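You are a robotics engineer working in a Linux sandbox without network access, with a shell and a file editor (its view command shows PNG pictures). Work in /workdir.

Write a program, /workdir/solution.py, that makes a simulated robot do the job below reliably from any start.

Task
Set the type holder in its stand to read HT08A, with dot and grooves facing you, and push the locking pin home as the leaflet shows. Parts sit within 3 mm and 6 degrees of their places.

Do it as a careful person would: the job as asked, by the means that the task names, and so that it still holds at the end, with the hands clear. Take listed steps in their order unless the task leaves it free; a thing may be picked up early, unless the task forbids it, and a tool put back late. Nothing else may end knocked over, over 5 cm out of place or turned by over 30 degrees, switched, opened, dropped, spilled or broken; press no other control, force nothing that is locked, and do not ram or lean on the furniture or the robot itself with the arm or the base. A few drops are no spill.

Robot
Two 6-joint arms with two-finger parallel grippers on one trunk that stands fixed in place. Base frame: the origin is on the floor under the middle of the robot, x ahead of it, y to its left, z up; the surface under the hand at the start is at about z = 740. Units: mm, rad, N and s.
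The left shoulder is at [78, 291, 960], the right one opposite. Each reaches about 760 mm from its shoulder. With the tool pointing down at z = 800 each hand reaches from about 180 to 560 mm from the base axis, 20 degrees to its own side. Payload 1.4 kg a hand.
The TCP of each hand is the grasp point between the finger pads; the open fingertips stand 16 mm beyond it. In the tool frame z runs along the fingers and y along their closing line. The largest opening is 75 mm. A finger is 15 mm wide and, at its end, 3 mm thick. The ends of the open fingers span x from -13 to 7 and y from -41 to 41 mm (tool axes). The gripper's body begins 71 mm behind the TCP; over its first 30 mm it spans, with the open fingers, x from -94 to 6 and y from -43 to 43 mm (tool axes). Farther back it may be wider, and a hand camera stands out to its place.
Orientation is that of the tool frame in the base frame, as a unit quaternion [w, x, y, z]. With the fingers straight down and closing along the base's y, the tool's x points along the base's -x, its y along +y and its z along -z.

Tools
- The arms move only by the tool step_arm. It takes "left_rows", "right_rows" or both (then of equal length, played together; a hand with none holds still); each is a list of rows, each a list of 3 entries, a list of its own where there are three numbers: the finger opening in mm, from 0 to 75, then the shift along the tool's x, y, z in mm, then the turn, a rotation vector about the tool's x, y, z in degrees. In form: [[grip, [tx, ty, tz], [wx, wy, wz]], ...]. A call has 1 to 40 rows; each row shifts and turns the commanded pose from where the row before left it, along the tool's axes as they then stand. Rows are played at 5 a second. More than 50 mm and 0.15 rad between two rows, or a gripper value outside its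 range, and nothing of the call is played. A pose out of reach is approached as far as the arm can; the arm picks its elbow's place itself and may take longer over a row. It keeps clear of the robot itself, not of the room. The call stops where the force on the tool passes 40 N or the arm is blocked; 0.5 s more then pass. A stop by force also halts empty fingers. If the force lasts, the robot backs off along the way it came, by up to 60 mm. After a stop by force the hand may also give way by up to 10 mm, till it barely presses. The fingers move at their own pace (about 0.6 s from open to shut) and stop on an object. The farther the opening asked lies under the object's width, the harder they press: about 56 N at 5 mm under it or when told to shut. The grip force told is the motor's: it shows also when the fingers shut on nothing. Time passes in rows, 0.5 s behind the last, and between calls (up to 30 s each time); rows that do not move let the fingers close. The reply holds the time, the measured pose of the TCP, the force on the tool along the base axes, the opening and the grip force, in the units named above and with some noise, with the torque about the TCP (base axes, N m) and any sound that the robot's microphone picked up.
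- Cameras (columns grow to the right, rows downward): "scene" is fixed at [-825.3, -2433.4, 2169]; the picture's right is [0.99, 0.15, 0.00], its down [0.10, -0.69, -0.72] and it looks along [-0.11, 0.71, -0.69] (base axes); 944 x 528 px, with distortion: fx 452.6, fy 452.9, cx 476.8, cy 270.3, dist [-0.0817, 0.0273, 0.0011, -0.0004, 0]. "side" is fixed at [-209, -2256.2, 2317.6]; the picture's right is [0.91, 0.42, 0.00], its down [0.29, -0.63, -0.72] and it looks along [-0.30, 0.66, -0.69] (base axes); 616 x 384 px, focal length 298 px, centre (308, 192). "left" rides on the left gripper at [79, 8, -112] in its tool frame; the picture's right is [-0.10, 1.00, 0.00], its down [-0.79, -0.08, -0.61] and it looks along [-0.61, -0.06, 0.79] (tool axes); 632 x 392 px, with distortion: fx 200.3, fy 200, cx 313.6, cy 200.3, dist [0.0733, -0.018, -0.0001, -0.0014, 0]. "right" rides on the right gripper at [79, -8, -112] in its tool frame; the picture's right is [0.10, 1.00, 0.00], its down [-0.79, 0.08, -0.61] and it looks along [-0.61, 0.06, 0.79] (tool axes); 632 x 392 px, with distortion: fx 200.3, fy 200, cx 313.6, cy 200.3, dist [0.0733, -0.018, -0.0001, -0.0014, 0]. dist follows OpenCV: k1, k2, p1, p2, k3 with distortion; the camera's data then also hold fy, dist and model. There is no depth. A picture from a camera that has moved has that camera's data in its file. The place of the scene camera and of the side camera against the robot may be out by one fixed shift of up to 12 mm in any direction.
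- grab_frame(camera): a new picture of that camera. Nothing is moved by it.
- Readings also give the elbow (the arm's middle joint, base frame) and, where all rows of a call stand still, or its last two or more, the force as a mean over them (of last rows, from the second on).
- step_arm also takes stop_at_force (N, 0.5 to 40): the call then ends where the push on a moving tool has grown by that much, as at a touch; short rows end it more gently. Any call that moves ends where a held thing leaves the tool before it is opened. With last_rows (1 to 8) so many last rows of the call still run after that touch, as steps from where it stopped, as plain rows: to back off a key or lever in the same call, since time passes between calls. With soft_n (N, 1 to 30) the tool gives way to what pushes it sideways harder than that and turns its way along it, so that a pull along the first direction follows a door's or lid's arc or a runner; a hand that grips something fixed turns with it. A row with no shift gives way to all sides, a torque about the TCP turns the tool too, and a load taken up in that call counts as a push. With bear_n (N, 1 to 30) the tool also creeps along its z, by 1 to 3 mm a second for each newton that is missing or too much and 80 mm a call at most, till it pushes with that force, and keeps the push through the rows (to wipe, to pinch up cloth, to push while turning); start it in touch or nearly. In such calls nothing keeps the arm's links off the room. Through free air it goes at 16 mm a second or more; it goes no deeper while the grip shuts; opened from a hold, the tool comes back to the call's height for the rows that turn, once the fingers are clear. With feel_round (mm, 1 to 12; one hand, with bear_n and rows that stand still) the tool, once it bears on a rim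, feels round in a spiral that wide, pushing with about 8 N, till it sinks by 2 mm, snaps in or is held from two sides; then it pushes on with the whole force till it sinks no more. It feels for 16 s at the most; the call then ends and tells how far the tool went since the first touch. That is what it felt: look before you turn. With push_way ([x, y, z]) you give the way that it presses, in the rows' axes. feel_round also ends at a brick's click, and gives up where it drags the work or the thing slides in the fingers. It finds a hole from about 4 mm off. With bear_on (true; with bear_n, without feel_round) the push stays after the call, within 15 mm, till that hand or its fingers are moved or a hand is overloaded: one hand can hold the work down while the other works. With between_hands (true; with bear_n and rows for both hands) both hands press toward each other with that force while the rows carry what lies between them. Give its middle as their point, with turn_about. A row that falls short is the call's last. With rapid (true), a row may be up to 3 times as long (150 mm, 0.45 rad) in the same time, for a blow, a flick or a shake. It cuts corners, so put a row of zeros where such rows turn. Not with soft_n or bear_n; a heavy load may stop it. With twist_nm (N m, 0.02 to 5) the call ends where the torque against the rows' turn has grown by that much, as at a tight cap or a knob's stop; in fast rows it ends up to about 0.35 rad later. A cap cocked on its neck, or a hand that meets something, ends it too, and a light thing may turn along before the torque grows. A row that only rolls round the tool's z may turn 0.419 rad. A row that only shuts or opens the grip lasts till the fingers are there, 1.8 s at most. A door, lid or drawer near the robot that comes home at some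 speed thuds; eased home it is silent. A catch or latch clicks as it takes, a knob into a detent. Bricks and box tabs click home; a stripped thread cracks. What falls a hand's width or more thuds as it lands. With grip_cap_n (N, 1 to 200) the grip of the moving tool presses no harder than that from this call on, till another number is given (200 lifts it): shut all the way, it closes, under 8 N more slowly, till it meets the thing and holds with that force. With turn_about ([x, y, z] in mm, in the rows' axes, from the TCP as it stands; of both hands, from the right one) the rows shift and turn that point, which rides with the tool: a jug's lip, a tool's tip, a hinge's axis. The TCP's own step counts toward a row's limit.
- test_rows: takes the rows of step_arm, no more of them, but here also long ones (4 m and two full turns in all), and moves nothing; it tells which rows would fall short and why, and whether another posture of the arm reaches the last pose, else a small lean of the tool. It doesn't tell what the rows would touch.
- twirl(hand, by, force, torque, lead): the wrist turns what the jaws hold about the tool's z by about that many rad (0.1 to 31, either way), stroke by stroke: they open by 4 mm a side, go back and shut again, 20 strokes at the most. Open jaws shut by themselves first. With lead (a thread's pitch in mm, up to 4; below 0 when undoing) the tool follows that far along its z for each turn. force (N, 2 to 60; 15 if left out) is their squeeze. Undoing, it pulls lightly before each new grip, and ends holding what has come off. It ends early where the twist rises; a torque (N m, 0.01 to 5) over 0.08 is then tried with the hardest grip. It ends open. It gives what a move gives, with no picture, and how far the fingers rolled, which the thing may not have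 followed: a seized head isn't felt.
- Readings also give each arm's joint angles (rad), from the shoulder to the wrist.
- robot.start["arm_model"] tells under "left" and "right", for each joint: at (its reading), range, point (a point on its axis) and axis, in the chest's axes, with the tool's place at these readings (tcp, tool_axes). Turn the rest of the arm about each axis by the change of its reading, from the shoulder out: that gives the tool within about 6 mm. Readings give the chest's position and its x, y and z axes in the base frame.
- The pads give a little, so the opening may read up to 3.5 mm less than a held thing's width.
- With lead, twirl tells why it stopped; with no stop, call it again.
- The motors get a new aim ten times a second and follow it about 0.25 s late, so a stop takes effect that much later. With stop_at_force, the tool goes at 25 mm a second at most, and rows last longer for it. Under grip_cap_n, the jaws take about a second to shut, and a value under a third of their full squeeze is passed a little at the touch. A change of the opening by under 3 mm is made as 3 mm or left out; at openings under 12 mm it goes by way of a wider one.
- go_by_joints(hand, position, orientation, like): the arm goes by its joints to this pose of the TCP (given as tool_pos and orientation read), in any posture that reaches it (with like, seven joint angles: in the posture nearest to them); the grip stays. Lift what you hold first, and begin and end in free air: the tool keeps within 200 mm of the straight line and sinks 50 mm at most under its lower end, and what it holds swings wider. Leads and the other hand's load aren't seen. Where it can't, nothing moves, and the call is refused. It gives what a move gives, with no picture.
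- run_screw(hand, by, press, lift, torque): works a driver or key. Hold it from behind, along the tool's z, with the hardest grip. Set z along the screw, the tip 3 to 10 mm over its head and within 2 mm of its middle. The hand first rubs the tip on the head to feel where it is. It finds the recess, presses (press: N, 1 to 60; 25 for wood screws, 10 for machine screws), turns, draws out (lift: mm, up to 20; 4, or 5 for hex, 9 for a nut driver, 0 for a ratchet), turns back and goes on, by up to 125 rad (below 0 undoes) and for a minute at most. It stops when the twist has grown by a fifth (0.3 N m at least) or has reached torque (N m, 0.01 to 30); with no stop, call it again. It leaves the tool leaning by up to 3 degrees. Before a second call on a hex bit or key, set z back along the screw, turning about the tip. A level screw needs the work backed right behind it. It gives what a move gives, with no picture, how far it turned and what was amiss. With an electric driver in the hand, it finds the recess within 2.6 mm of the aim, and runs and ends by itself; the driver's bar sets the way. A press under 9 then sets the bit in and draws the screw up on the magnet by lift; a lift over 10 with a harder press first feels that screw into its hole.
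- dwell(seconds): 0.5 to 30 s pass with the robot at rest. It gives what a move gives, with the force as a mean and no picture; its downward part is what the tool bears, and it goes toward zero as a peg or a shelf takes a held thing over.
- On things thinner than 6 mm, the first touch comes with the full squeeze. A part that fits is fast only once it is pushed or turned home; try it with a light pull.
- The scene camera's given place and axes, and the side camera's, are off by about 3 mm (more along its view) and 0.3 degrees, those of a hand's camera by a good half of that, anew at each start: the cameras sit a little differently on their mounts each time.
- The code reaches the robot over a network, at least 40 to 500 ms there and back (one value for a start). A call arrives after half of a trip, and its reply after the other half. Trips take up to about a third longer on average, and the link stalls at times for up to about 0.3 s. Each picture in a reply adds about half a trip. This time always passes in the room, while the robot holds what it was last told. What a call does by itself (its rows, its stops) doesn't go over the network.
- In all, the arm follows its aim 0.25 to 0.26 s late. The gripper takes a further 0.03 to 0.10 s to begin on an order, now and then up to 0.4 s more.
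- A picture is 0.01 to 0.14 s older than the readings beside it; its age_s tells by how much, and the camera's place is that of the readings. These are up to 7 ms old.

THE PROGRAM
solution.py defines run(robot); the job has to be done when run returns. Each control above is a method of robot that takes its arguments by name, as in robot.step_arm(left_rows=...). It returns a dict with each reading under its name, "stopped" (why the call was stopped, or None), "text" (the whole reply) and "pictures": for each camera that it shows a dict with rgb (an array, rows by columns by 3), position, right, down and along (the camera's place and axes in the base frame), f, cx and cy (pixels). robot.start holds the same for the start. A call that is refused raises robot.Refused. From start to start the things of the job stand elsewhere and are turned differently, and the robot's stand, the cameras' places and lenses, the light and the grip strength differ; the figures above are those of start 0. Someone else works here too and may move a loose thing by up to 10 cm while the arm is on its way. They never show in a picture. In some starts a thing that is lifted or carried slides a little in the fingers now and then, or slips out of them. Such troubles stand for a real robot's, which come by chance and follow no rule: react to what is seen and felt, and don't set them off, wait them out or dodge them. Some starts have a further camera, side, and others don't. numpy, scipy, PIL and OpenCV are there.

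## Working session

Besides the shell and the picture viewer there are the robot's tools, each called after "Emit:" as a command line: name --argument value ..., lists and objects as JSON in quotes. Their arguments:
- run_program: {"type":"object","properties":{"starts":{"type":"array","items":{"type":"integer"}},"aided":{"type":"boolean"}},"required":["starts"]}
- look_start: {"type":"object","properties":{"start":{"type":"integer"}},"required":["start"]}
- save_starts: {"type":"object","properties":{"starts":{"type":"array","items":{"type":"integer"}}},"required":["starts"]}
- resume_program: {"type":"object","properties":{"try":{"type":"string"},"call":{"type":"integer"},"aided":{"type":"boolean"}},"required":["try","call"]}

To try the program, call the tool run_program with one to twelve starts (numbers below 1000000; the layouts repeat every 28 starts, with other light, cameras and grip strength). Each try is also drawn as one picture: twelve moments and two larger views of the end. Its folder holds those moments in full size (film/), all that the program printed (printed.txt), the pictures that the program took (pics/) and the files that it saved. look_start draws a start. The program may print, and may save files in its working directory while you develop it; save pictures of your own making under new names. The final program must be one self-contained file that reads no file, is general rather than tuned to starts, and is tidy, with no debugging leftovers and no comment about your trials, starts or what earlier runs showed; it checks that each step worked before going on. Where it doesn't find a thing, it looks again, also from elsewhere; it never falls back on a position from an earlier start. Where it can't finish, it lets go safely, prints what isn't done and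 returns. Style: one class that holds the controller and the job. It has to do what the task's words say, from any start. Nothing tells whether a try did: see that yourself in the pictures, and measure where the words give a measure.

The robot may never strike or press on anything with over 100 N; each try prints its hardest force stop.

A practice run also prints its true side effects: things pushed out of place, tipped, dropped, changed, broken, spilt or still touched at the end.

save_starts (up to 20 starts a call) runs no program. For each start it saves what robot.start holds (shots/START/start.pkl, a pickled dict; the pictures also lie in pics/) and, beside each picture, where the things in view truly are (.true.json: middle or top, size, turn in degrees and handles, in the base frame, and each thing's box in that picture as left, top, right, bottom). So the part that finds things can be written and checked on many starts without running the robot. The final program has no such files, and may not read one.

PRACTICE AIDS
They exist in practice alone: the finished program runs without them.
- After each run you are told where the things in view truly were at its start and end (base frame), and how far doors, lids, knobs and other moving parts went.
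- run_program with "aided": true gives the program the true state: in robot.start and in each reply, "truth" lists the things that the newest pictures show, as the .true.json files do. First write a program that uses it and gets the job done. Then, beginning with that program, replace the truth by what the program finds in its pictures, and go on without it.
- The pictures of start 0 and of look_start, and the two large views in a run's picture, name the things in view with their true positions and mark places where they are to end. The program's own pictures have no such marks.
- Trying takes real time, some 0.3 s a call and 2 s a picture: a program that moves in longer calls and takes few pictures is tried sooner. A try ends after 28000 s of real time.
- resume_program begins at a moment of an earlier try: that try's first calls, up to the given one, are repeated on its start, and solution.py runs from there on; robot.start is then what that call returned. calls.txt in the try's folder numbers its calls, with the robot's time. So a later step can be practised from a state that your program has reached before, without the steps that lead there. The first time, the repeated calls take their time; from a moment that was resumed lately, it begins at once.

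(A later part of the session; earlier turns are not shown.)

```bash
cd /workdir; cat src/d_shape.py src/e_room.py
```

```text
# ---------------------------------------------------------------- the parts' shapes
# Seen from the front, x runs to the right, y to the back and z up. An edge sample holds its
# point, its direction, the normals of its two faces and, if known, the way to its darker side.

TYPE_HALF = np.array([7.0, 7.0, 21.5])
HEAD_HALF = np.array([47.0, 13.5, 13.5])
SHANK_RADIUS, HOLDER_HEIGHT = 9.0, 67.0
SLOT_PITCH, SLOT_HALF, SLOT_DEPTH = 17.1, 7.3, 20.0
PIN_HOLE = np.array([47.0, -8.0, -10.7])
PIN_SHAFT, PIN_HEAD, PIN_HEAD_RADIUS = 90.0, 18.0, 7.0
PLATE, SEAT, RAILS = 7.6, 48.5, 53.0


def edge(a, b, first, second, dark=(0, 0, 0), gap=2.5):
    a, b = np.array(a, float), np.array(b, float)
    length = norm(b - a)
    count = max(1, round((length - 2) / gap))
    along = 1 + (np.arange(count) + 0.5) * (length - 2) / count
    return np.array([[a + unit(b - a) * t, unit(b - a), first, second, dark] for t in along])


def box_edges(low, high, skip=(), dark=False, gap=2.5):
    """The edges of a box but those of the faces (axis, 0 for low or 1 for high) in skip."""
    corners, edges = np.array([low, high], float), []
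    for k in range(3):
        i, j = (k + 1) % 3, (k + 2) % 3
        for a, b in ((0, 0), (0, 1), (1, 0), (1, 1)):
            if (i, a) not in skip and (j, b) not in skip:
                ends = corners.copy()
                ends[:, i], ends[:, j] = corners[a, i], corners[b, j]
                first, second = np.eye(3)[i] * (2 * a - 1), np.eye(3)[j] * (2 * b - 1)
                edges.append(edge(*ends, first, second, -dark * unit(first + second), gap))
    return np.vstack(edges)


def ring(centre, normal, radius, rim=False, dark=False):
    u = unit(np.cross(normal, [0.3, 0.5, 0.8]))
    angles = np.linspace(0, 2 * np.pi, int((3 + 3 * rim) * radius), endpoint=False)
    spokes = np.outer(np.cos(angles), u) + np.outer(np.sin(angles), np.cross(normal, u))
    return np.array([[centre + radius * d, np.cross(normal, d), normal, d if rim else normal,
                      -dark * unit(d + rim * normal)] for d in spokes])


def make_shape(edges, boxes, rods=(), hiding=None):
    """boxes enclose the thing; the first `hiding` of them also hide what is behind them.

    A rod has two ends, a radius, and 1 if it is darker than its surroundings or -1 if lighter."""
    lines = [edge(a, b, EZ, -EZ, gap=5) for a, b, radius, _ in rods if radius < 3]
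    return Record(edges=np.vstack(edges), sketch=np.vstack([np.vstack(edges)[::3], *lines]), rods=rods,
                  boxes=np.array(boxes, float), hiding=np.array(boxes[:hiding], float),
                  radius=norm(np.abs(boxes).max(axis=(0, 1))),
                  skin=np.vstack([box_skin(*box, 7.0) for box in boxes]))


def block_shape(length, depth, height):
    box = (-length / 2, -depth / 2, 0), (length / 2, depth / 2, height)
    return make_shape([box_edges(*box, [(2, 0)], gap=4)], [box])


def holder_shape():
    head = (-HEAD_HALF - [0, 0, 13.5], HEAD_HALF - [0, 0, 13.5])
    edges = [box_edges(*head, gap=3.5), ring([0, -13.5, -11], -EY, 5), ring(PIN_HOLE, EX, 4)]
    for slot in range(-2, 3):
        for out in (EX, EY, -EX, -EY):
            middle, half = slot * SLOT_PITCH * EX + SLOT_HALF * out, SLOT_HALF * np.cross(EZ, out)
            edges.append(edge(middle - half, middle + half, EZ, EZ, -out, 3.5))
    return make_shape(edges, [head, ((-9, -9, -HOLDER_HEIGHT), (9, 9, -27))],
                      [((0, 0, -62), (0, 0, -29), SHANK_RADIUS, 0)], hiding=1)


def stand_shape():
    plate, body = ((-61.5, -36.5, 0), (61.5, 36.5, PLATE)), ((-34, -21.5, PLATE), (34, 21.5, SEAT))
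    rails = [((-34, y, SEAT), (34, y + 7.5, RAILS)) for y in (-21.5, 14)]
    edges = [box_edges(*plate, [(2, 0)], gap=5), box_edges(*body, [(2, 1)], gap=4),
             ring(SEAT * EZ, EZ, 9.55, dark=True), ring([0, -21.5, 35.3], -EY, 5)]
    edges += [box_edges(*rail, [(2, 0)], gap=5) for rail in rails]
    for side in (-1, 1):
        edges += [edge([34 * side, -14, SEAT], [34 * side, 14, SEAT], side * EX, EZ, gap=4),
                  ring([50 * side, 0, PLATE + 1], EZ, 5.5)]
    bolts = [((x - 6, -6, PLATE), (x + 6, 6, PLATE + 5)) for x in (-50, 50)]
    return make_shape(edges, [plate, body, *rails, *bolts], hiding=4)


def pin_shape():
    head = ((0, -7, -7), (PIN_HEAD, 7, 7))
    return make_shape([ring(0 * EX, -EX, 7, rim=True, dark=True), ring(PIN_HEAD * EX, EX, 7, rim=True, dark=True)],
                      [((0, -5, -5), (PIN_HEAD, 5, 5)), head, ((-PIN_SHAFT, -2.5, -2.5), (0, 2.5, 2.5))],
                      [((-84, 0, 0), (-1, 0, 0), 2.2, -1), ((0, 0, 0), (PIN_HEAD, 0, 0), 7.0, 1)], hiding=1)


TYPE = make_shape([box_edges(-TYPE_HALF, TYPE_HALF, dark=True)], [(-TYPE_HALF, TYPE_HALF)])
HOLDER, STAND, PIN = holder_shape(), stand_shape(), pin_shape()
TYPE_BLOCK, HOLDER_BLOCK = block_shape(176, 84, 16), block_shape(68, 68, 38)


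def behind(P, eye, boxes):
    """Which points a box hides from the eye."""
    way = eye - P
    way = np.where(np.abs(way) < 1e-6, 1e-6, way)
    a, b = (boxes[:, None, 0] + 0.3 - P) / way, (boxes[:, None, 1] - 0.3 - P) / way
    enter, leave = np.minimum(a, b).max(axis=2), np.maximum(a, b).min(axis=2)
    return np.any((leave > np.maximum(enter, 0)) & (enter < 1), axis=0)


def in_sight(view, P, others):
    seen = lookup(view.clear, project(view, P)) > 0
    for other in others:
        back = inv(other.pose)
        seen &= ~behind(apply(back, P), apply(back, view.pose[:3, 3]), other.shape.hiding)
    return seen


def facing(edges, eye):
    """Which edge samples show to the eye(s); those of a dark thing only on its outline."""
    toward = unit(eye[..., None, :] - edges[:, 0])
    first, second = np.sum(toward * edges[:, 2], axis=-1), np.sum(toward * edges[:, 3], axis=-1)
    outline_only = edges[:, 4].any(axis=1) & np.any(edges[:, 2] != edges[:, 3], axis=1)
    return np.where(outline_only, first * second < 0, np.maximum(first, second) > 0.12)


def outline(shape, pose, view, others=()):
    """Points, directions and darker sides of the edges that a view shows, in the base frame."""
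    eye = apply(inv(pose), view.pose[:3, 3])
    edges = [shape.edges[facing(shape.edges, eye)]]
    for a, b, radius, dark in shape.rods:
        axis = edge(a, b, EZ, EZ, gap=3.0 if dark < 1 else 1.3)
        across = eye - a - axis[0, 1] * ((eye - a) @ axis[0, 1])
        near = min(radius / norm(across), 1)
        for side in (-1, 1):
            out = near * unit(across) + side * np.sqrt(1 - near ** 2) * np.cross(axis[0, 1], unit(across))
            edges.append(axis + np.outer((radius, 0, 0, 0, -dark), out))
    edges = np.vstack(edges)
    edges = edges[~behind(edges[:, 0], eye, shape.hiding)]
    P = apply(pose, edges[:, 0])
    seen = in_sight(view, P, others)
    return P[seen], edges[seen, 1] @ pose[:3, :3].T, edges[seen, 4] @ pose[:3, :3].T


def silhouette(view, things, grow=0):
    mask = np.zeros_like(view.clear)
    for thing in things:
        for box in thing.shape.boxes:
            fill_hull(mask, project(view, apply(thing.pose, box_skin(*box, 30.0))))
    return dilate(mask, 2 * grow + 1)


# ---------------------------------------------------------------- fitting shapes to pictures

def add_edges(view):
    """The picture's grain, and its edge directions as doubled angles, sharp and blurred."""
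    view.smooth = blur(view.rgb, 0.6)
    view.grain = 3 + 3 * np.median(norm(view.smooth[:170:2, 2::2] - view.smooth[:170:2, 1:-1:2]))
    dv, du = np.gradient(view.smooth, axis=(0, 1))
    uu, vv, uv = (np.sum(a * b, axis=2) for a, b in ((du, du), (dv, dv), (du, dv)))
    power = uu + vv
    field = np.dstack([vv - uu, -2 * uv]) / (np.maximum(power, 2 * blur(power, 1.5)) + view.grain ** 2)[..., None]
    field = (field * view.clear[..., None]).astype(np.float32)
    view.fields = [field, blur(field, 1.5)]


def fit_for(shape, views):
    """The views to fit a shape in. For the pin they show blue over red: brass dark, steel light and no shadows."""
    if shape is not PIN:
        return views
    for view in views:
        if not hasattr(view, "tinted"):
            smooth = blur(view.rgb, 0.7) + 5
            view.tinted = Record(lens=view.lens, clear=view.clear,
                                 rgb=np.dstack([150 * np.minimum(smooth[..., 2] / smooth[..., 0], 1.3)] * 3))
            add_edges(view.tinted)
        view.tinted.pose = view.pose
    return [view.tinted for view in views]


def doubled(along):
    along = unit(along)
    return np.stack([along[..., 0] ** 2 - along[..., 1] ** 2, 2 * along[..., 0] * along[..., 1]], axis=-1)


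def outlines(things, view, others=()):
    parts = [outline(detailed(t), t.pose, view, [o for o in (*things, *others) if o is not t]) for t in things]
    return [np.vstack(column) for column in zip(*parts)]


def best_offset(things, views, offsets, others=()):
    """The offset that lays the things' edges best on those of the pictures."""
    total = np.zeros(len(offsets))
    for view in views:
        P, directions, _ = outlines(things, view, others)
        if len(P):
            along = doubled(project(view, P + 0.5 * directions) - project(view, P))
            total += np.sum(sample(view.fields[0], project(view, P + offsets[:, None])) * along, axis=(1, 2))
    return offsets[np.argmax(total * (1 - 0.15 * (norm(offsets) / norm(offsets).max()) ** 2))]


def across_view(view, point, reach, step=0.7):
    """Offsets of a point at right angles to the line of sight."""
    sight = unit(point - view.pose[:3, 3])
    u = unit(np.cross(sight, view.pose[:3, 0]))
    steps = np.arange(-round(reach / step), round(reach / step) + 1) * step
    return lattice(steps, steps) @ np.array([u, np.cross(sight, u)])


def find_edges(view, P, directions, darker, reach):
    """For each sample: the picture's normal, the way along it to the edge, the edge's weight."""
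    uv = project(view, P)
    along = unit(project(view, P + 0.5 * directions) - uv)
    normal = along[:, ::-1] * [-1, 1]
    steps = np.arange(-reach - 1, reach + 1.01, 0.5)
    across = uv[:, None] + normal[:, None] * steps[:, None]
    profile = sum(sample(view.smooth, across + k * along[:, None], cv2.INTER_CUBIC) for k in (-0.7, 0.7)) / 2
    slope = profile[:, 2:] - profile[:, :-2]
    sense = np.sign(np.sum((project(view, P + darker) - uv) * normal, axis=1))[:, None]
    strength = np.where(darker.any(axis=1)[:, None], np.maximum(-sense * slope.sum(axis=2), 0) / 1.7, norm(slope))
    inner, steps = strength[:, 1:-1], steps[2:-2]
    peaks = (inner >= strength[:, :-2]) & (inner > strength[:, 2:])
    merit = peaks * inner / (inner + 2 * view.grain) * np.exp(-(steps / reach) ** 2)
    best, rows = merit.argmax(axis=1), np.arange(len(P))
    peak = strength[rows, best + 1]
    offset = steps[best] + np.clip(0.5 * peak_offset(strength[rows, best], peak, strength[rows, best + 2]), -0.3, 0.3)
    return normal, offset, (merit.max(axis=1) > 0) * peak ** 2 / (peak ** 2 + view.grain ** 2)


def spread(move, degrees, axes=np.eye(4)):
    """The information matrix of a pose known within so many mm and degrees along some axes."""
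    R = np.kron(np.eye(2), axes[:3, :3])
    return R @ np.diag(1 / np.r_[np.ones(3) * move, np.ones(3) * np.radians(degrees)] ** 2) @ R.T


LOOSE, RESTING = spread(10, 12), spread((10, 10, 0.5), (0.3, 0.3, 12))


def fit(things, views, prior=LOOSE, start=(0, 0, 0), reaches=(4, 3, 2, 2, 1.5, 1.5), others=(), wobble=0.5):
    """The twist that lays things, moved as one, on the pictures' edges; the share and number of edge samples.

    wobble is the expected shift (pixels) of each picture as a whole."""
    x, agreement = np.r_[start, 0.0, 0.0, 0.0], 0.0
    for reach in reaches:
        H, g = prior, -prior @ x
        moved = twisted(things[0].pose, x)
        placed = [Record(shape=detailed(t), pose=moved @ inv(things[0].pose) @ t.pose) for t in things]
        agreeing, total = 0.0, 10.0
        for view in views:
            P, directions, darker = outlines(placed, view, others)
            if len(P) < 6:
                continue
            normal, offset, weight = find_edges(view, P, directions, darker, reach)
            agreeing, total = agreeing + np.sum(weight * np.exp(-offset ** 2)), total + len(P)
            uv = project(view, P)
            slope = np.stack([np.sum((project(view, P + 0.5 * d) - uv) * normal, axis=1) * 2 for d in np.eye(3)], 1)
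            J = np.c_[slope, np.cross(P - moved[:3, 3], slope), normal]
            weight = weight / (1 + (offset / (0.3 * reach)) ** 2) / 0.6 ** 2
            A, b = J.T @ (weight[:, None] * J), J.T @ (weight * offset)
            own = A[:6, 6:] @ np.linalg.inv(A[6:, 6:] + np.eye(2) / wobble ** 2)
            H, g = H + A[:6, :6] - own @ A[6:, :6], g + b[:6] - own @ b[6:]
        x, agreement = x + np.linalg.solve(H, g), agreeing / total
    return x, agreement, total


def refit(thing, views, prior=LOOSE, offsets=None, others=(), **options):
    views = fit_for(thing.shape, views)
    start = (0, 0, 0) if offsets is None else best_offset([thing], views, offsets, others)
    x, thing.agreement, thing.samples = fit([thing], views, prior, start, others=others, **options)
    thing.pose = twisted(thing.pose, x)
    return thing


def anchor(view, things, others=()):
    """Corrects a view's place by things whose places are known; gives whether they showed well enough."""
    start = best_offset(things, [view], across_view(view, things[0].pose[:3, 3], 8), others)
    x, view.agreement, samples = fit(things, [view], spread(2, 0.4), start, (2, 2, 1.5, 1.5), others, wobble=0.01)
    if view.agreement < 0.25 or samples < 70:
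        return False
    view.pose = things[0].pose @ inv(twisted(things[0].pose, x)) @ view.pose
    return True


# ---------------------------------------------------------------- what stands on the table

TALLEST = 835.0
LEAFLET_SLOPE = 1.8
CELL = 4.0
CORNER = np.array([140.0, -360.0, TABLE + 2])
GRID = (145, 215, 21)
VOXELS = (CORNER + CELL * lattice(*map(np.arange, GRID))).astype(np.float32)


def voxel_pixels(view):
    """The voxels that a view sees from near enough, and the number of the pixel of each."""
    if not hasattr(view, "voxels"):
        pose = view.pose.astype(np.float32)
        near = np.flatnonzero(norm(VOXELS - pose[:3, 3]) < 520)
        u, v = np.round(project(Record(lens=view.lens, pose=pose), VOXELS[near])).astype(np.int32).T
        inside = (u >= 0) & (u < view.lens.size[0]) & (v >= 0) & (v < view.lens.size[1])
        near, pixels = near[inside].astype(np.int32), (v * view.lens.size[0] + u)[inside]
        shown = view.clear.ravel()[pixels] > 0
        view.voxels = near[shown], pixels[shown]
    return view.voxels


def vote(views, known=()):
    """For each kind of pixel, in how many views each voxel lies on it."""
    votes = np.zeros((8, len(VOXELS)), np.uint8)
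    for view in views:
        voxels, pixels = voxel_pixels(view)
        kinds = np.where(silhouette(view, known, 2) & (view.kinds != BARE), KNOWN, view.kinds)
        votes[kinds.ravel()[pixels], voxels] += 1
    return votes.reshape((8,) + GRID).astype(np.float32)


def at_voxels(volume, P, order=0):
    index = np.moveaxis((P - CORNER) / CELL, -1, 0)
    return ndimage.map_coordinates(volume, index, order=order, mode="nearest")


def hull(votes):
    """The share of the views that don't see through each voxel, and the table's extent."""
    seen = votes.sum(axis=0)
    through = votes[BARE] + votes[WOOD] * (VOXELS[:, 2].reshape(GRID) > TABLE + 18) + 0.3 * votes[KNOWN]
    solid = 1 - through / (seen - 0.7 * votes[KNOWN] + 1e-3)
    bare = erode((votes[BARE][..., 0] > 0.5 * seen[..., 0]) | (votes[WOOD][..., 4] > 0.5 * seen[..., 4]), 3)
    labels = ndimage.label(bare)[0]
    bare = np.pad(labels == np.bincount(labels[labels > 0], minlength=2).argmax(), 20)
    closed = ndimage.distance_transform_edt(ndimage.distance_transform_edt(~bare) < 14) > 12
    return solid, ndimage.binary_fill_holes(closed)[20:-20, 20:-20]


def inside_things(things, margin):
    inside = np.zeros(len(VOXELS), bool)
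    for thing in things:
        near = np.flatnonzero(norm(VOXELS - thing.pose[:3, 3].astype(np.float32)) < thing.shape.radius + margin)
        inside[near] |= box_distance(apply(inv(thing.pose), VOXELS[near]), thing.shape.boxes) < margin
    return inside.reshape(GRID)


def map_room(views, things, stand):
    """What is in the way besides the known things: low clutter, the leaflets and the wall."""
    solid, extent = hull(vote(views, things))
    filled = (solid > 0.83) | inside_things(things, 0)
    layers = np.argmax(np.pad(np.cumsum(np.where(filled, 1, -1.5), axis=2), ((0, 0), (0, 0), (1, 0))), axis=2)
    x, y, _ = np.moveaxis(VOXELS.reshape(GRID + (3,))[..., 0, :], 2, 0)
    free = extent & (layers < 3)
    wall = np.median(np.max(y * free, axis=1)[free.any(axis=1)])
    front = np.median(x[free.argmax(axis=0), 0][free.any(axis=0)])
    before_table = (np.cumsum(free, axis=0) == 0) & (x < front + 25)
    layers[before_table | (y > wall - 12) | inside_things(things, 6).any(axis=2)] = 0
    unseen_top, behind_stand = layers == GRID[2], x > stand.pose[0, 3] + 90
    leaflets = 3 + LEAFLET_SLOPE * np.cumsum(unseen_top & behind_stand, axis=0)
    least = np.where(behind_stand & (y > stand.pose[1, 3] - 240), 0, GRID[2] + 3)
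    layers = np.where(unseen_top, np.maximum(leaflets, least), layers)
    layers = ndimage.grey_opening(layers, 2)
    distance = CELL * (ndimage.distance_transform_edt(np.arange(52) >= layers[..., None]) - 0.5)
    return Record(distance=distance.astype(np.float32), wall=wall, table=erode(extent & ~before_table, 3) > 0)


def room_distance(room, P):
    """The table, being flat and at a known height, counts as 3 mm lower."""
    return np.minimum(at_voxels(room.distance, P, 1), np.minimum(P[..., 2] - TABLE + 3, room.wall - P[..., 1]))


# ---------------------------------------------------------------- searching for the parts

def edge_score(edges, poses, views, level):
    """How well the edges lie on those of the pictures at each pose."""
    poses, edges = poses.astype(np.float32), edges.astype(np.float32)
    total, count = np.zeros(len(poses)), np.zeros(len(poses))
    for view in views:
        near = np.flatnonzero(lookup(view.clear, project(view, poses[:, :3, 3]))
                              * (norm(poses[:, :3, 3] - view.pose[:3, 3]) < 450))
        if len(near):
            seen = inv(view.pose).astype(np.float32) @ poses[near]
            uv = to_pixels(view.lens, apply(seen, edges[:, 0]))
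            along = doubled(to_pixels(view.lens, apply(seen, edges[:, 0] + edges[:, 1])) - uv)
            shown = facing(edges, -np.einsum("nji,nj->ni", seen[:, :3, :3], seen[:, :3, 3])) * lookup(view.clear, uv)
            total[near] += np.sum(np.sum(sample(view.fields[level], uv) * along, axis=2) * shown, axis=1)
            count[near] += shown.sum(axis=1)
    return total / (count + 0.4 * len(edges))


def distinct(poses, scores, count, reach, gap):
    """The best poses that differ by gap at the points in reach."""
    order = np.argsort(-scores)[:200 * count]
    marks, kept = apply(poses[order], reach).reshape(len(order), -1), []
    open_ = np.ones(len(order), bool)
    while open_.any() and len(kept) < count:
        kept.append(open_.argmax())
        open_ &= norm(marks - marks[kept[-1]]) > gap
    return poses[order[kept]]


def climb(edges, poses, views, rounds, turning=(1, 1, 1), tries=40):
    """Shakes each pose towards a better score, by (mm, degrees, blur level) a round."""
    random = np.random.default_rng(0)
    for move, degrees, level in rounds:
        x = random.normal(size=(len(poses), tries, 6)) * np.r_[[move] * 3, np.radians(degrees) * np.array(turning)]
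        x[:, 0] = 0
        shaken = np.repeat(poses[:, None], tries, axis=1)
        shaken[..., :3, 3] += x[..., :3]
        shaken[..., :3, :3] = (Rotation.from_rotvec(x[..., 3:].reshape(-1, 3)).as_matrix()
                               .reshape(x.shape[:2] + (3, 3)) @ shaken[..., :3, :3])
        scores = edge_score(edges, shaken.reshape(-1, 4, 4), views, level).reshape(-1, tries)
        poses = shaken[np.arange(len(poses)), scores.argmax(axis=1)]
    return poses, scores.max(axis=1)


def pointing(step, lowest=0, highest=90):
    """Frames whose x axes cover a band of the sphere, with their y axes level."""
    return np.concatenate([rz(np.linspace(0, 360, max(1, round(360 * np.cos(np.radians(up)) / step)), endpoint=False))
                           @ ry(-up) for up in np.arange(lowest, highest + 1, step)])


def views_of(views, point, reach=450):
    return [view for view in views
            if norm(view.pose[:3, 3] - point) < reach and lookup(view.clear, project(view, point[None]))[0]]


def sunk(thing, others):
    """How deep a thing's pose puts it into the table or into other things."""
    P = apply(thing.pose, thing.shape.skin)
    return max([TABLE - P[:, 2].min()] + [-box_distance(apply(inv(o.pose), P), o.shape.boxes).min() for o in others])


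def best_fit(shape, poses, views, prior=LOOSE, others=()):
    fits = [refit(Record(shape=shape, pose=pose), views_of(views, pose[:3, 3]), prior, others=others,
                  reaches=(3, 2, 2, 1.5, 1.5)) for pose in poses]
    for thing in fits:
        thing.agreement -= 0.04 * max(sunk(thing, others) - 3.5, 0)
    return max(fits, key=lambda thing: (thing.agreement - 0.33) * np.sqrt(thing.samples), default=None)


def find_fixture(shape, views, solid, extent, turn, others=()):
    """Finds a thing that stands on the table, turned by up to so many degrees from facing the robot."""
    low, high = max(shape.boxes, key=lambda box: box[1, 2] * np.prod(box[1] - box[0]))
    inner = (low + high) / 2 + (high - low) * lattice((-0.35, 0, 0.35), (-0.3, 0.3), (-0.2, 0.25))
    places = shift(*VOXELS.reshape(GRID + (3,))[extent, 0, :2].T, TABLE) @ rz(-90)
    places = places[np.sum(at_voxels(solid * ~inside_things(others, 0), apply(places, inner)) < 0.6, axis=1) < 2]
    if not len(places):
        return None
    poses = (places[:, None] @ rz(np.arange(-turn, turn + 1, 5))).reshape(-1, 4, 4)
    poses = distinct(poses, edge_score(shape.edges[::6], poses, views, 1), 8, np.zeros((1, 3)), 10)
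    poses, scores = climb(shape.edges[::2], poses, views, [(1.5, 2, 1), (1, 1, 0), (0.5, 0.5, 0)], (0, 0, 1))
    return best_fit(shape, poses[np.argsort(-scores)[:3]], views, spread(3, (0.2, 0.2, 5)), others)


def line_field(views, where):
    """For each voxel a matrix T, such that d T d tells how well the views show an edge along d."""
    field, count = np.zeros((len(VOXELS), 3, 3), np.float32), np.full(len(VOXELS), 1, np.float32)
    for view in views:
        voxels = voxel_pixels(view)[0]
        voxels = voxels[where.ravel()[voxels]]
        uv = project(view, VOXELS[voxels])
        J = np.stack([project(view, VOXELS[voxels] + d) - uv for d in np.eye(3)], axis=2)
        J /= norm(J.reshape(-1, 6))[:, None, None] / np.sqrt(2) + 1e-6
        c, s = sample(view.fields[1], uv).T
        field[voxels] += np.swapaxes(J, 1, 2) @ np.moveaxis([[c, s], [s, -c]], 2, 0) @ J
        count[voxels] += 1
    return field.reshape(-1, 9) / count[:, None]


def voxel_steps(P):
    return np.round(P / CELL).astype(int) @ [GRID[1] * GRID[2], GRID[2], 1]


def red_dot(pose, views, others):
    """Evidence that the holder's dot is where this pose has it; below 0 if it is seen not to be."""
    dot, evidence = apply(pose, lattice((-2, 2), [-13.5], (-13, -9))), 0.0
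    for view in views:
        toward = view.pose[:3, 3] - dot[0]
        weight = np.clip(-2 * unit(toward) @ pose[:3, 1] - 0.3, 0, 1) * in_sight(view, dot, others).all()
        warm = sample(view.hue[..., 0], project(view, np.vstack([dot, dot + 14 * pose[:3, 0], dot - 14 * pose[:3, 0]])))
        evidence += weight * (norm(toward) < 450) * np.clip(4 * (warm[:4].mean() - np.median(warm[4:])) - 0.8, -0.5, 1)
    return evidence


def turn_to_dot(holder, views, others):
    poses = [holder.pose, holder.pose @ rz(180)]
    evidence = [red_dot(pose, views, others) for pose in poses]
    holder.pose, holder.sure = poses[np.argmax(evidence)], abs(evidence[0] - evidence[1]) > 0.45
    return holder


def find_holder(views, solid, extent, others):
    solid = np.clip((solid - 0.5) / 0.3, 0, 1) * ~inside_things(others, 1) * extent[..., None]
    core = ndimage.uniform_filter(solid, 5)
    field = line_field(views, ndimage.maximum_filter(core, 9) > 0.5)
    core = core.ravel()
    centres = np.flatnonzero((core > 0.55) & (VOXELS[:, 2] > TABLE + 11) & (VOXELS[:, 2] < TABLE + 68))
    rolls, rails = rx(np.arange(0, 90, 15)), lattice(np.linspace(-40, 40, 7), (-13.5, 13.5), (-13.5, 13.5))
    poses, merits = [np.zeros((0, 4, 4))], []
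    for axis in pointing(7):
        d = axis[:3, 0]
        full = centres[(np.abs(VOXELS[centres, 2] - TABLE - 45) < 41 - 40 * d[2]) | (d[2] > 0.9)]
        full = full[core.take(full[:, None] + voxel_steps(np.outer((-34, -17, 17, 34), d)), mode="clip").min(axis=1) > 0.5]
        lines = field @ np.outer(d, d).ravel().astype(np.float32)
        merit = lines.take(full[:, None, None] + voxel_steps(apply(axis @ rolls, rails)), mode="clip").mean(axis=2)
        order = np.argsort(-merit.max(axis=1))
        best = order[np.unique(np.round(VOXELS[full[order], :2] / 24) @ [100, 1], return_index=True)[1]]
        poses.append(shift(*VOXELS[full[best]].T) @ axis @ rolls[merit[best].argmax(axis=1)])
        merits += list(merit[best].max(axis=1))
    if not merits:
        return None
    poses, merits = np.concatenate(poses), np.array(merits)
    cells = np.round(poses[:, :2, 3] / 60) @ [100, 1]
    poses = np.concatenate([distinct(poses[cells == cell], merits[cells == cell], 4, np.outer((-40, 40), EX), 16)
                            for cell in np.unique(cells) if merits[cells == cell].max() > 0.45 * merits.max()])
    prism = box_edges(-HEAD_HALF, HEAD_HALF, gap=13)
    poses, scores = climb(prism, poses, views, [(2, 4, 1), (1.5, 3, 1), (1, 2, 1), (1, 2, 0), (0.6, 1, 0)])
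    poses = distinct(poses, scores, 20, np.outer((-40, 40), EX), 6)
    poses = (poses[:, None] @ rx(np.arange(0, 360, 90)) @ shift(z=13.5)).reshape(-1, 4, 4)
    poses = poses[apply(poses, HOLDER.skin)[..., 2].min(axis=1) > TABLE - 9]
    poses = poses[np.argsort(-edge_score(HOLDER.edges, poses, views, 0))[:8]]
    poses, scores = climb(HOLDER.edges[::2], poses, views, [(1.5, 1.5, 0), (0.7, 0.7, 0)])
    return turn_to_dot(best_fit(HOLDER, poses[np.argsort(-scores)[:5]], views, others=others), views, others)


def find_pin(views, votes, extent, others):
    brass = ndimage.gaussian_filter(votes[BRASS] / (votes.sum(axis=0) + 1), 0.7) * extent[..., None]
    brass[inside_things(others, 2)] = 0
    found = []
    for _ in range(3):
        if brass.max() < 0.12:
            break
        head = VOXELS[brass.argmax()]
        brass[(norm(VOXELS - head) < 25).reshape(GRID)] = 0
        poses = shift(*head) @ pointing(3, -30, 30) @ shift(-PIN_HEAD / 2)
        rod = edge((-84, 0, 0), (-1, 0, 0), EZ, -EZ, gap=5)
        poses = poses[apply(poses, rod[:1, 0])[:, 0, 2] > TABLE - 4]
        poses = distinct(poses, edge_score(rod, poses, views, 1), 3, rod[:1, 0], 12)
        poses, _ = climb(rod, poses, views, [(1.5, 1.5, 1), (1, 1, 1)])
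        found.append(best_fit(PIN, poses, views, others=others))
        found[-1].sure = True
    return max(found, key=lambda thing: thing.agreement, default=None)
```

```bash
cd /workdir; cat src/f_read.py src/g_hold.py
```

```text
# ---------------------------------------------------------------- reading the types

WORD = "HT08A"
READABLE = 18
PEN = 1.05  # half the width of a stroke


def oval(y, wide, high):
    angles = np.linspace(0, 2 * np.pi, 17)
    return list(zip(wide * np.cos(angles), y + high * np.sin(angles)))


STROKES = {"H": [[(-3.2, -4.4), (-3.2, 4.4)], [(3.2, -4.4), (3.2, 4.4)], [(-3.2, 0), (3.2, 0)]],
           "T": [[(-3.5, 4.3), (3.5, 4.3)], [(0, 4.3), (0, -4.4)]],
           "0": [oval(0, 2.8, 4.4)],
           "8": [oval(2.3, 2.2, 2.1), oval(-2.1, 2.6, 2.3)],
           "A": [[(-4.1, -4.3), (0, 4.5), (4.1, -4.3)], [(-2.7, -1.5), (2.7, -1.5)]],
           "V": [[(-3.7, 4.5), (0, -4.4), (3.7, 4.5)]],
           "M": [[(-3.8, -4.4), (-3.8, 4.4), (0, -0.5), (3.8, 4.4), (3.8, -4.4)]],
           "X": [[(-3.9, -4.4), (3.9, 4.4)], [(-3.9, 4.4), (3.9, -4.4)]]}
LETTERS = "".join(STROKES)
TYPE_TURNS = (rx((0, 180))[:, None] @ rz((0, 90, 180, 270))).reshape(-1, 4, 4)
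LETTER_FACES = (shift(z=21.5), shift(0, -7, 8) @ rx(90))
FACE = lattice(*[np.arange(-12, 12) + 0.5] * 2, [0]).reshape(24, 24, 3) * 0.8


def segments(letter):
    return [(np.r_[a, 0], np.r_[b, 0]) for stroke in STROKES[letter] for a, b in zip(stroke, stroke[1:])]


def ink_distance(letter, P):
    return cKDTree(np.vstack([spaced(a, b, 0.3) for a, b in segments(letter)])).query(P)[0] - PEN


def letter_edges(letter):
    """The outlines of a type's letters, on its top and its front."""
    edges = []
    for a, b in segments(letter):
        count = round(norm(b - a) / 1.2) or 1
        for out in np.outer((-1, 1), np.cross(EZ, unit(b - a))):
            edges += [[a + (b - a) * (k + 0.5) / count + PEN * out, unit(b - a), EZ, EZ, out] for k in range(count)]
    edges = np.array(edges)
    edges = edges[ink_distance(letter, edges[:, 0] + 0.3 * edges[:, 4]) > 0.25]
    return np.vstack([edges @ face[:3, :3].T + np.outer(np.eye(5)[0], face[:3, 3]) for face in LETTER_FACES])


def face_patterns():
    """The spectra of the letters and of what lies beyond each side of their face."""
    patterns = [np.clip(0.5 - ink_distance(letter, FACE) / 0.8, 0, 1) for letter in LETTERS]
    patterns += [np.clip(0.5 + (side * FACE[..., k] - 7) / 0.8, 0, 1) for k in (0, 1) for side in (-1, 1)]
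    return np.fft.rfft2(np.pad(patterns, ((0, 0), (8, 8), (8, 8)), mode="edge"))


PATTERNS = face_patterns()
LETTERED = {letter: make_shape([TYPE.edges, letter_edges(letter)], TYPE.boxes) for letter in LETTERS}


def detailed(thing):
    """A thing's shape with all the edges that are known of it."""
    return LETTERED[thing.name] if thing.shape is TYPE and getattr(thing, "sure", False) else thing.shape


def read_face(view, face, others):
    """Evidence for each letter on a face, against its being blank."""
    corners = apply(face, lattice((-5, 5), (-5, 5), [0.5]))
    if unit(view.pose[:3, 3] - face[:3, 3]) @ face[:3, 2] < 0.25 or not in_sight(view, corners, others).all():
        return np.zeros(len(LETTERS))
    uv = project(view, apply(face, FACE))
    J = np.stack([uv[13, 12] - uv[12, 12], uv[12, 13] - uv[12, 12]], axis=1)
    waves = np.stack(np.meshgrid(np.fft.fftfreq(40), np.fft.rfftfreq(40), indexing="ij"), axis=-1)
    fading = np.exp(-0.5 * (2 * np.pi * 0.75 * norm(waves @ np.linalg.inv(J))) ** 2)
    patterns = np.fft.irfft2(PATTERNS * fading)[:, 12:28, 12:28].reshape(len(PATTERNS), -1)
    nudges = lattice(*[np.arange(-3, 4) * 0.4] * 2)
    seen = sample(view.grey, uv[4:20, 4:20].reshape(-1, 2) + nudges[:, None], cv2.INTER_CUBIC)
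    plain = np.linalg.qr(np.c_[patterns[len(LETTERS):].T, np.ones(256)])[0]
    letters, seen = (A - A @ plain @ plain.T for A in (patterns[:len(LETTERS)], seen))
    overlap, power = seen @ letters.T, np.sum(letters ** 2, axis=1)
    contrast = np.maximum(overlap / power, 0.3)
    total = np.sum(seen ** 2, axis=1, keepdims=True) + 256 * 0.02 ** 2
    left = 1 - (2 * contrast * overlap - contrast ** 2 * power) / total
    details = min(256 * abs(np.linalg.det(J)), 200) / 15
    return np.max(-details * np.log(left) - 0.6 * norm(nudges)[:, None] ** 2, axis=0)


def read_type(thing, views, others=()):
    """Adds pictures to what is known of a type's name, and turns its pose so that its letters are on top and in front."""
    tally = getattr(thing, "tally", 0) + np.array(
        [sum((read_face(view, thing.pose @ turn @ face, others) for view in views for face in LETTER_FACES),
             np.zeros(len(LETTERS))) for turn in TYPE_TURNS])
    turn, letter = np.unravel_index(tally.argmax(), tally.shape)
    thing.pose, thing.name, thing.evidence = thing.pose @ TYPE_TURNS[turn], LETTERS[letter], tally.max()
    thing.tally = tally[angle_between((TYPE_TURNS[turn] @ TYPE_TURNS)[:, None], TYPE_TURNS).argmin(axis=1)]
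    thing.sure = thing.evidence > max(READABLE, np.sort(tally.ravel())[-2] + 9)


def type_poses(seed, black, views):
    """Likely poses of a type that covers the seed: standing, lying or leaning."""
    steps = np.arange(-3, 4) * 2.5
    spots, along = seed[:2] + lattice(steps, steps), shift(z=np.arange(-16, 17, 4))
    families = [(shift(*spots.T, TABLE + 21.5 + floor), range(0, 90, 15), 2) for floor in (0, PLATE)]
    families += [(shift(*spots[::2].T, TABLE + 7)[:, None, None] @ pointing(10, 0, 0)[:18, None] @ ry(90) @ along, [0], 3),
                 (shift(*(seed + lattice(*[steps[1:-1]] * 3)[::2]).T)[:, None, None] @ pointing(15)[:, None] @ ry(90) @ along,
                  range(0, 90, 30), 4)]
    shell = np.array([(15 * np.cos(a), 15 * np.sin(a), z) for z in (-12, 0, 12) for a in np.arange(6) + 0.5])
    likely = []
    for poses, rolls, count in families:
        poses = poses.reshape(-1, 4, 4)
        line = apply(poses, np.outer(np.linspace(-17, 17, 5), EZ))
        fill = at_voxels(black, line, 1).mean(axis=1) - (line[..., 2].min(axis=1) < TABLE + 2)
        poses, fill = poses[np.argsort(-fill)[:1500]], np.sort(fill)[::-1][:1500]
        fill -= 0.4 * at_voxels(black, apply(poses, shell), 1).mean(axis=1)
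        poses = distinct(poses, fill, 150 // len(rolls), np.outer((-20, 20), EZ), 3)
        poses = (poses[:, None] @ rz(rolls)).reshape(-1, 4, 4)
        likely.append(distinct(poses, edge_score(TYPE.edges[::4], poses, views, 1), count, TYPE.skin[::12], 14))
    poses, scores = climb(TYPE.edges[::3], np.concatenate(likely), views, [(1.2, 4, 1), (1, 3, 0), (0.6, 2, 0)], tries=25)
    return distinct(poses, scores, 3, np.outer((-20, 20), EZ), 4)


def find_types(views, votes, region, others, tries=26):
    """Everything in the region that may be a type, best first."""
    black = votes[BLACK] / (votes.sum(axis=0) + 0.5) * region * ~inside_things(others, 1)
    peaks, found = ndimage.gaussian_filter(black, 1), []
    for _ in range(tries):
        if peaks.max() < 0.35:
            break
        seed = VOXELS[peaks.argmax()]
        peaks[(norm(VOXELS - seed) < 12).reshape(GRID)] = 0
        near, known = views_of(views, seed), [*others, *(thing for thing in found if thing.evidence > READABLE)]
        fits = [refit(Record(shape=TYPE, pose=pose), near, others=known, reaches=(3, 2, 1.5, 1.5))
                for pose in type_poses(seed, ndimage.gaussian_filter(black, 0.6), near)]
        for thing in fits:
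            read_type(thing, near, known)
        found.append(max(fits, key=merit))
        peaks[inside_things(found[-1:], 6)] = 0
        black[inside_things(found[-1:], 2)] *= found[-1].evidence < READABLE
    found.sort(key=merit, reverse=True)
    return [thing for i, thing in enumerate(found) if all(overlap(thing, other) < 0.15 for other in found[:i])]


def merit(thing):
    return thing.evidence + 100 * thing.agreement


def overlap(thing, other):
    inner = lattice((-4, 4), (-4, 4), (-18, -9, 0, 9, 18))
    return np.mean(box_distance(apply(inv(other.pose) @ thing.pose, inner), other.shape.boxes) < 0)


# ---------------------------------------------------------------- ways to hold and seat the parts

PAD = 10.0  # from the TCP to the middle of a fingertip's pad
REGRASP = 5.0  # the cost of setting a part down to grip it anew
HAND_CORNERS = np.insert(hand_points(30)[0][ConvexHull(hand_points(30)[0]).vertices], 3, 1, axis=1)
PAD_POINTS = np.array([(x, 0, z) for z in range(14, -14, -2) for x in range(6, -34, -2)
                       if x > np.interp(-z, -FINGER[:, 0], FINGER[:, 1])], float)


def grasps_on(box, turns, across, along, weight, centre):
    """Tool poses that pinch a box along the y axis of each turn, and what each costs for a weak hold."""
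    x, z, pitch = lattice(across, along, np.arange(-180, 180, 10)).T
    tools = (shift(*box.mean(axis=0)) @ turns[:, None] @ shift(x, 0, z) @ ry(pitch) @ shift(z=-PAD)).reshape(-1, 4, 4)
    touching = box_distance(apply(tools, PAD_POINTS), box[None]) < 0
    tools, touching = tools[touching.sum(axis=1) > 16], touching[touching.sum(axis=1) > 16]
    share = touching / touching.sum(axis=1, keepdims=True)
    middle = share @ PAD_POINTS
    patch = np.sum(share * norm(PAD_POINTS - middle[:, None]), axis=1)
    lever = norm((apply(inv(tools), [centre])[:, 0] - middle)[:, ::2])
    return tools, (10 + 0.15 * weight * lever) / patch + 0.1 * np.abs(middle[:, 0] + 2)


def equip(shape, width, weight, centre, sink, holds, rests):
    """Adds to a shape its grasps and its poses of rest on a table, with their costs.

    sink is how far the fingers go beyond a grasp to be sure of its depth."""
    shape.width, shape.weight, shape.centre, shape.sink = width, weight, np.array(centre, float), sink
    shape.reach = norm(shape.skin - centre).max()
    shape.grasps, shape.costs = map(np.concatenate, zip(*[grasps_on(*hold, weight, centre) for hold in holds]))
    shape.rests = [(shift(z=-apply(turn, shape.skin)[:, 2].min()) @ turn @ shift(*-shape.centre * [1, 1, 0]), cost)
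                   for turn, cost in rests]


equip(TYPE, 14.0, 0.6, (0, 0, 0), 1.0,
      [(TYPE.boxes[0], rz((0, 90, 180, 270)), (-3, 0, 3), (-10, 0, 6, 11, 15, 18))],
      [(rx(0), 0), (rx(90), 2), (ry(90), 2)])
equip(HOLDER, 27.0, 4.6, (0, 0, -21), 1.0,
      [(HOLDER.boxes[0], rz((0, 180)), (-30, -15, 0, 15, 30), (-5, 0, 4)),
       (HOLDER.boxes[0], rx((-90, 90)), (-36, -28, -20, 20, 28, 36), (-6, 0, 6))],
      [(rx(0), 0.5), (ry(90), 1), (ry(-90), 1)])
equip(PIN, 14.0, 0.4, (-12, 0, 0), 3.5,
      [(PIN.boxes[1], (rx((-20, 0, 20))[:, None] @ rz((0, 180))).reshape(-1, 4, 4), (-3, 0, 3), (0, 2, 4))],
      [(ry(-2.9), 0)])
PIN.costs += norm(PIN.grasps[:, 0, :3] + [np.cos(0.45), 0, np.sin(0.45)])


def holder_seats(stand):
    """Ways to seat a part: the hole's mouth (z outward), the part's foot, and how the foot is led in."""
    return [Record(hole=stand @ shift(z=SEAT), foot=shift(z=-HOLDER_HEIGHT), depth=39.0, least=39.0, cost=0.0,
                   low=SHANK_RADIUS * way, lean=9.0, rub=50.0, dip=1.0, bias=3.0, hover=25.0, press=3.0, slide=4.0, push=8.0, hands=HANDS)
            for way in (EX, -EY)]


def type_seats(holder, slot):
    return [Record(hole=holder @ shift((slot - 2) * SLOT_PITCH), foot=shift(z=-TYPE_HALF[2]), depth=SLOT_DEPTH,
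                   least=8.0, cost=cost, low=np.array([7.0, back, 0]), lean=14.0, rub=50.0, dip=1.0, bias=3.5, hover=33.0,
                   press=2.5, slide=5.0, push=4.0, hands=HANDS) for back, cost in ((7, 0.0), (-7, 0.3))]


def pin_seats(holder):
    return [Record(hole=holder @ shift(*PIN_HOLE) @ ry(90) @ rz(roll), foot=shift(-PIN_SHAFT) @ ry(90),
                   depth=88.0, least=88.0, cost=0.0, low=0 * EX, lean=0.0, rub=50.0, dip=1.0, bias=0.0, hover=22.0,
                   press=2.0, slide=0.0, push=16.0, hands=HANDS[1:]) for roll in (0, -20, 20)]


def seat_pose(seat, height, aside=0.0, lean=0.0):
    """The part's pose with its foot so far out of the hole, moved and leaning towards its low point."""
    way = unit(seat.low)
    return (seat.hole @ shift(*(seat.low + aside * way + height * EZ))
            @ frame(rotation(np.cross(EZ, way) * np.radians(lean))) @ shift(*-seat.low) @ inv(seat.foot))


def way_up(tools):
    """The steepest way up that the part between open fingers doesn't bar."""
    return unit(EZ - tools[..., :3, 1] * tools[..., 2:3, 1])


def moved(M, by):
    return shift(*np.moveaxis(by, -1, 0)) @ M


def crowding(room):
    """The cost of having only so much room."""
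    return np.where(room > 1, 6 / (1 + np.maximum(room, 1)), np.inf)


def title(name):
    return f"type {name}" if len(name) == 1 else name
```

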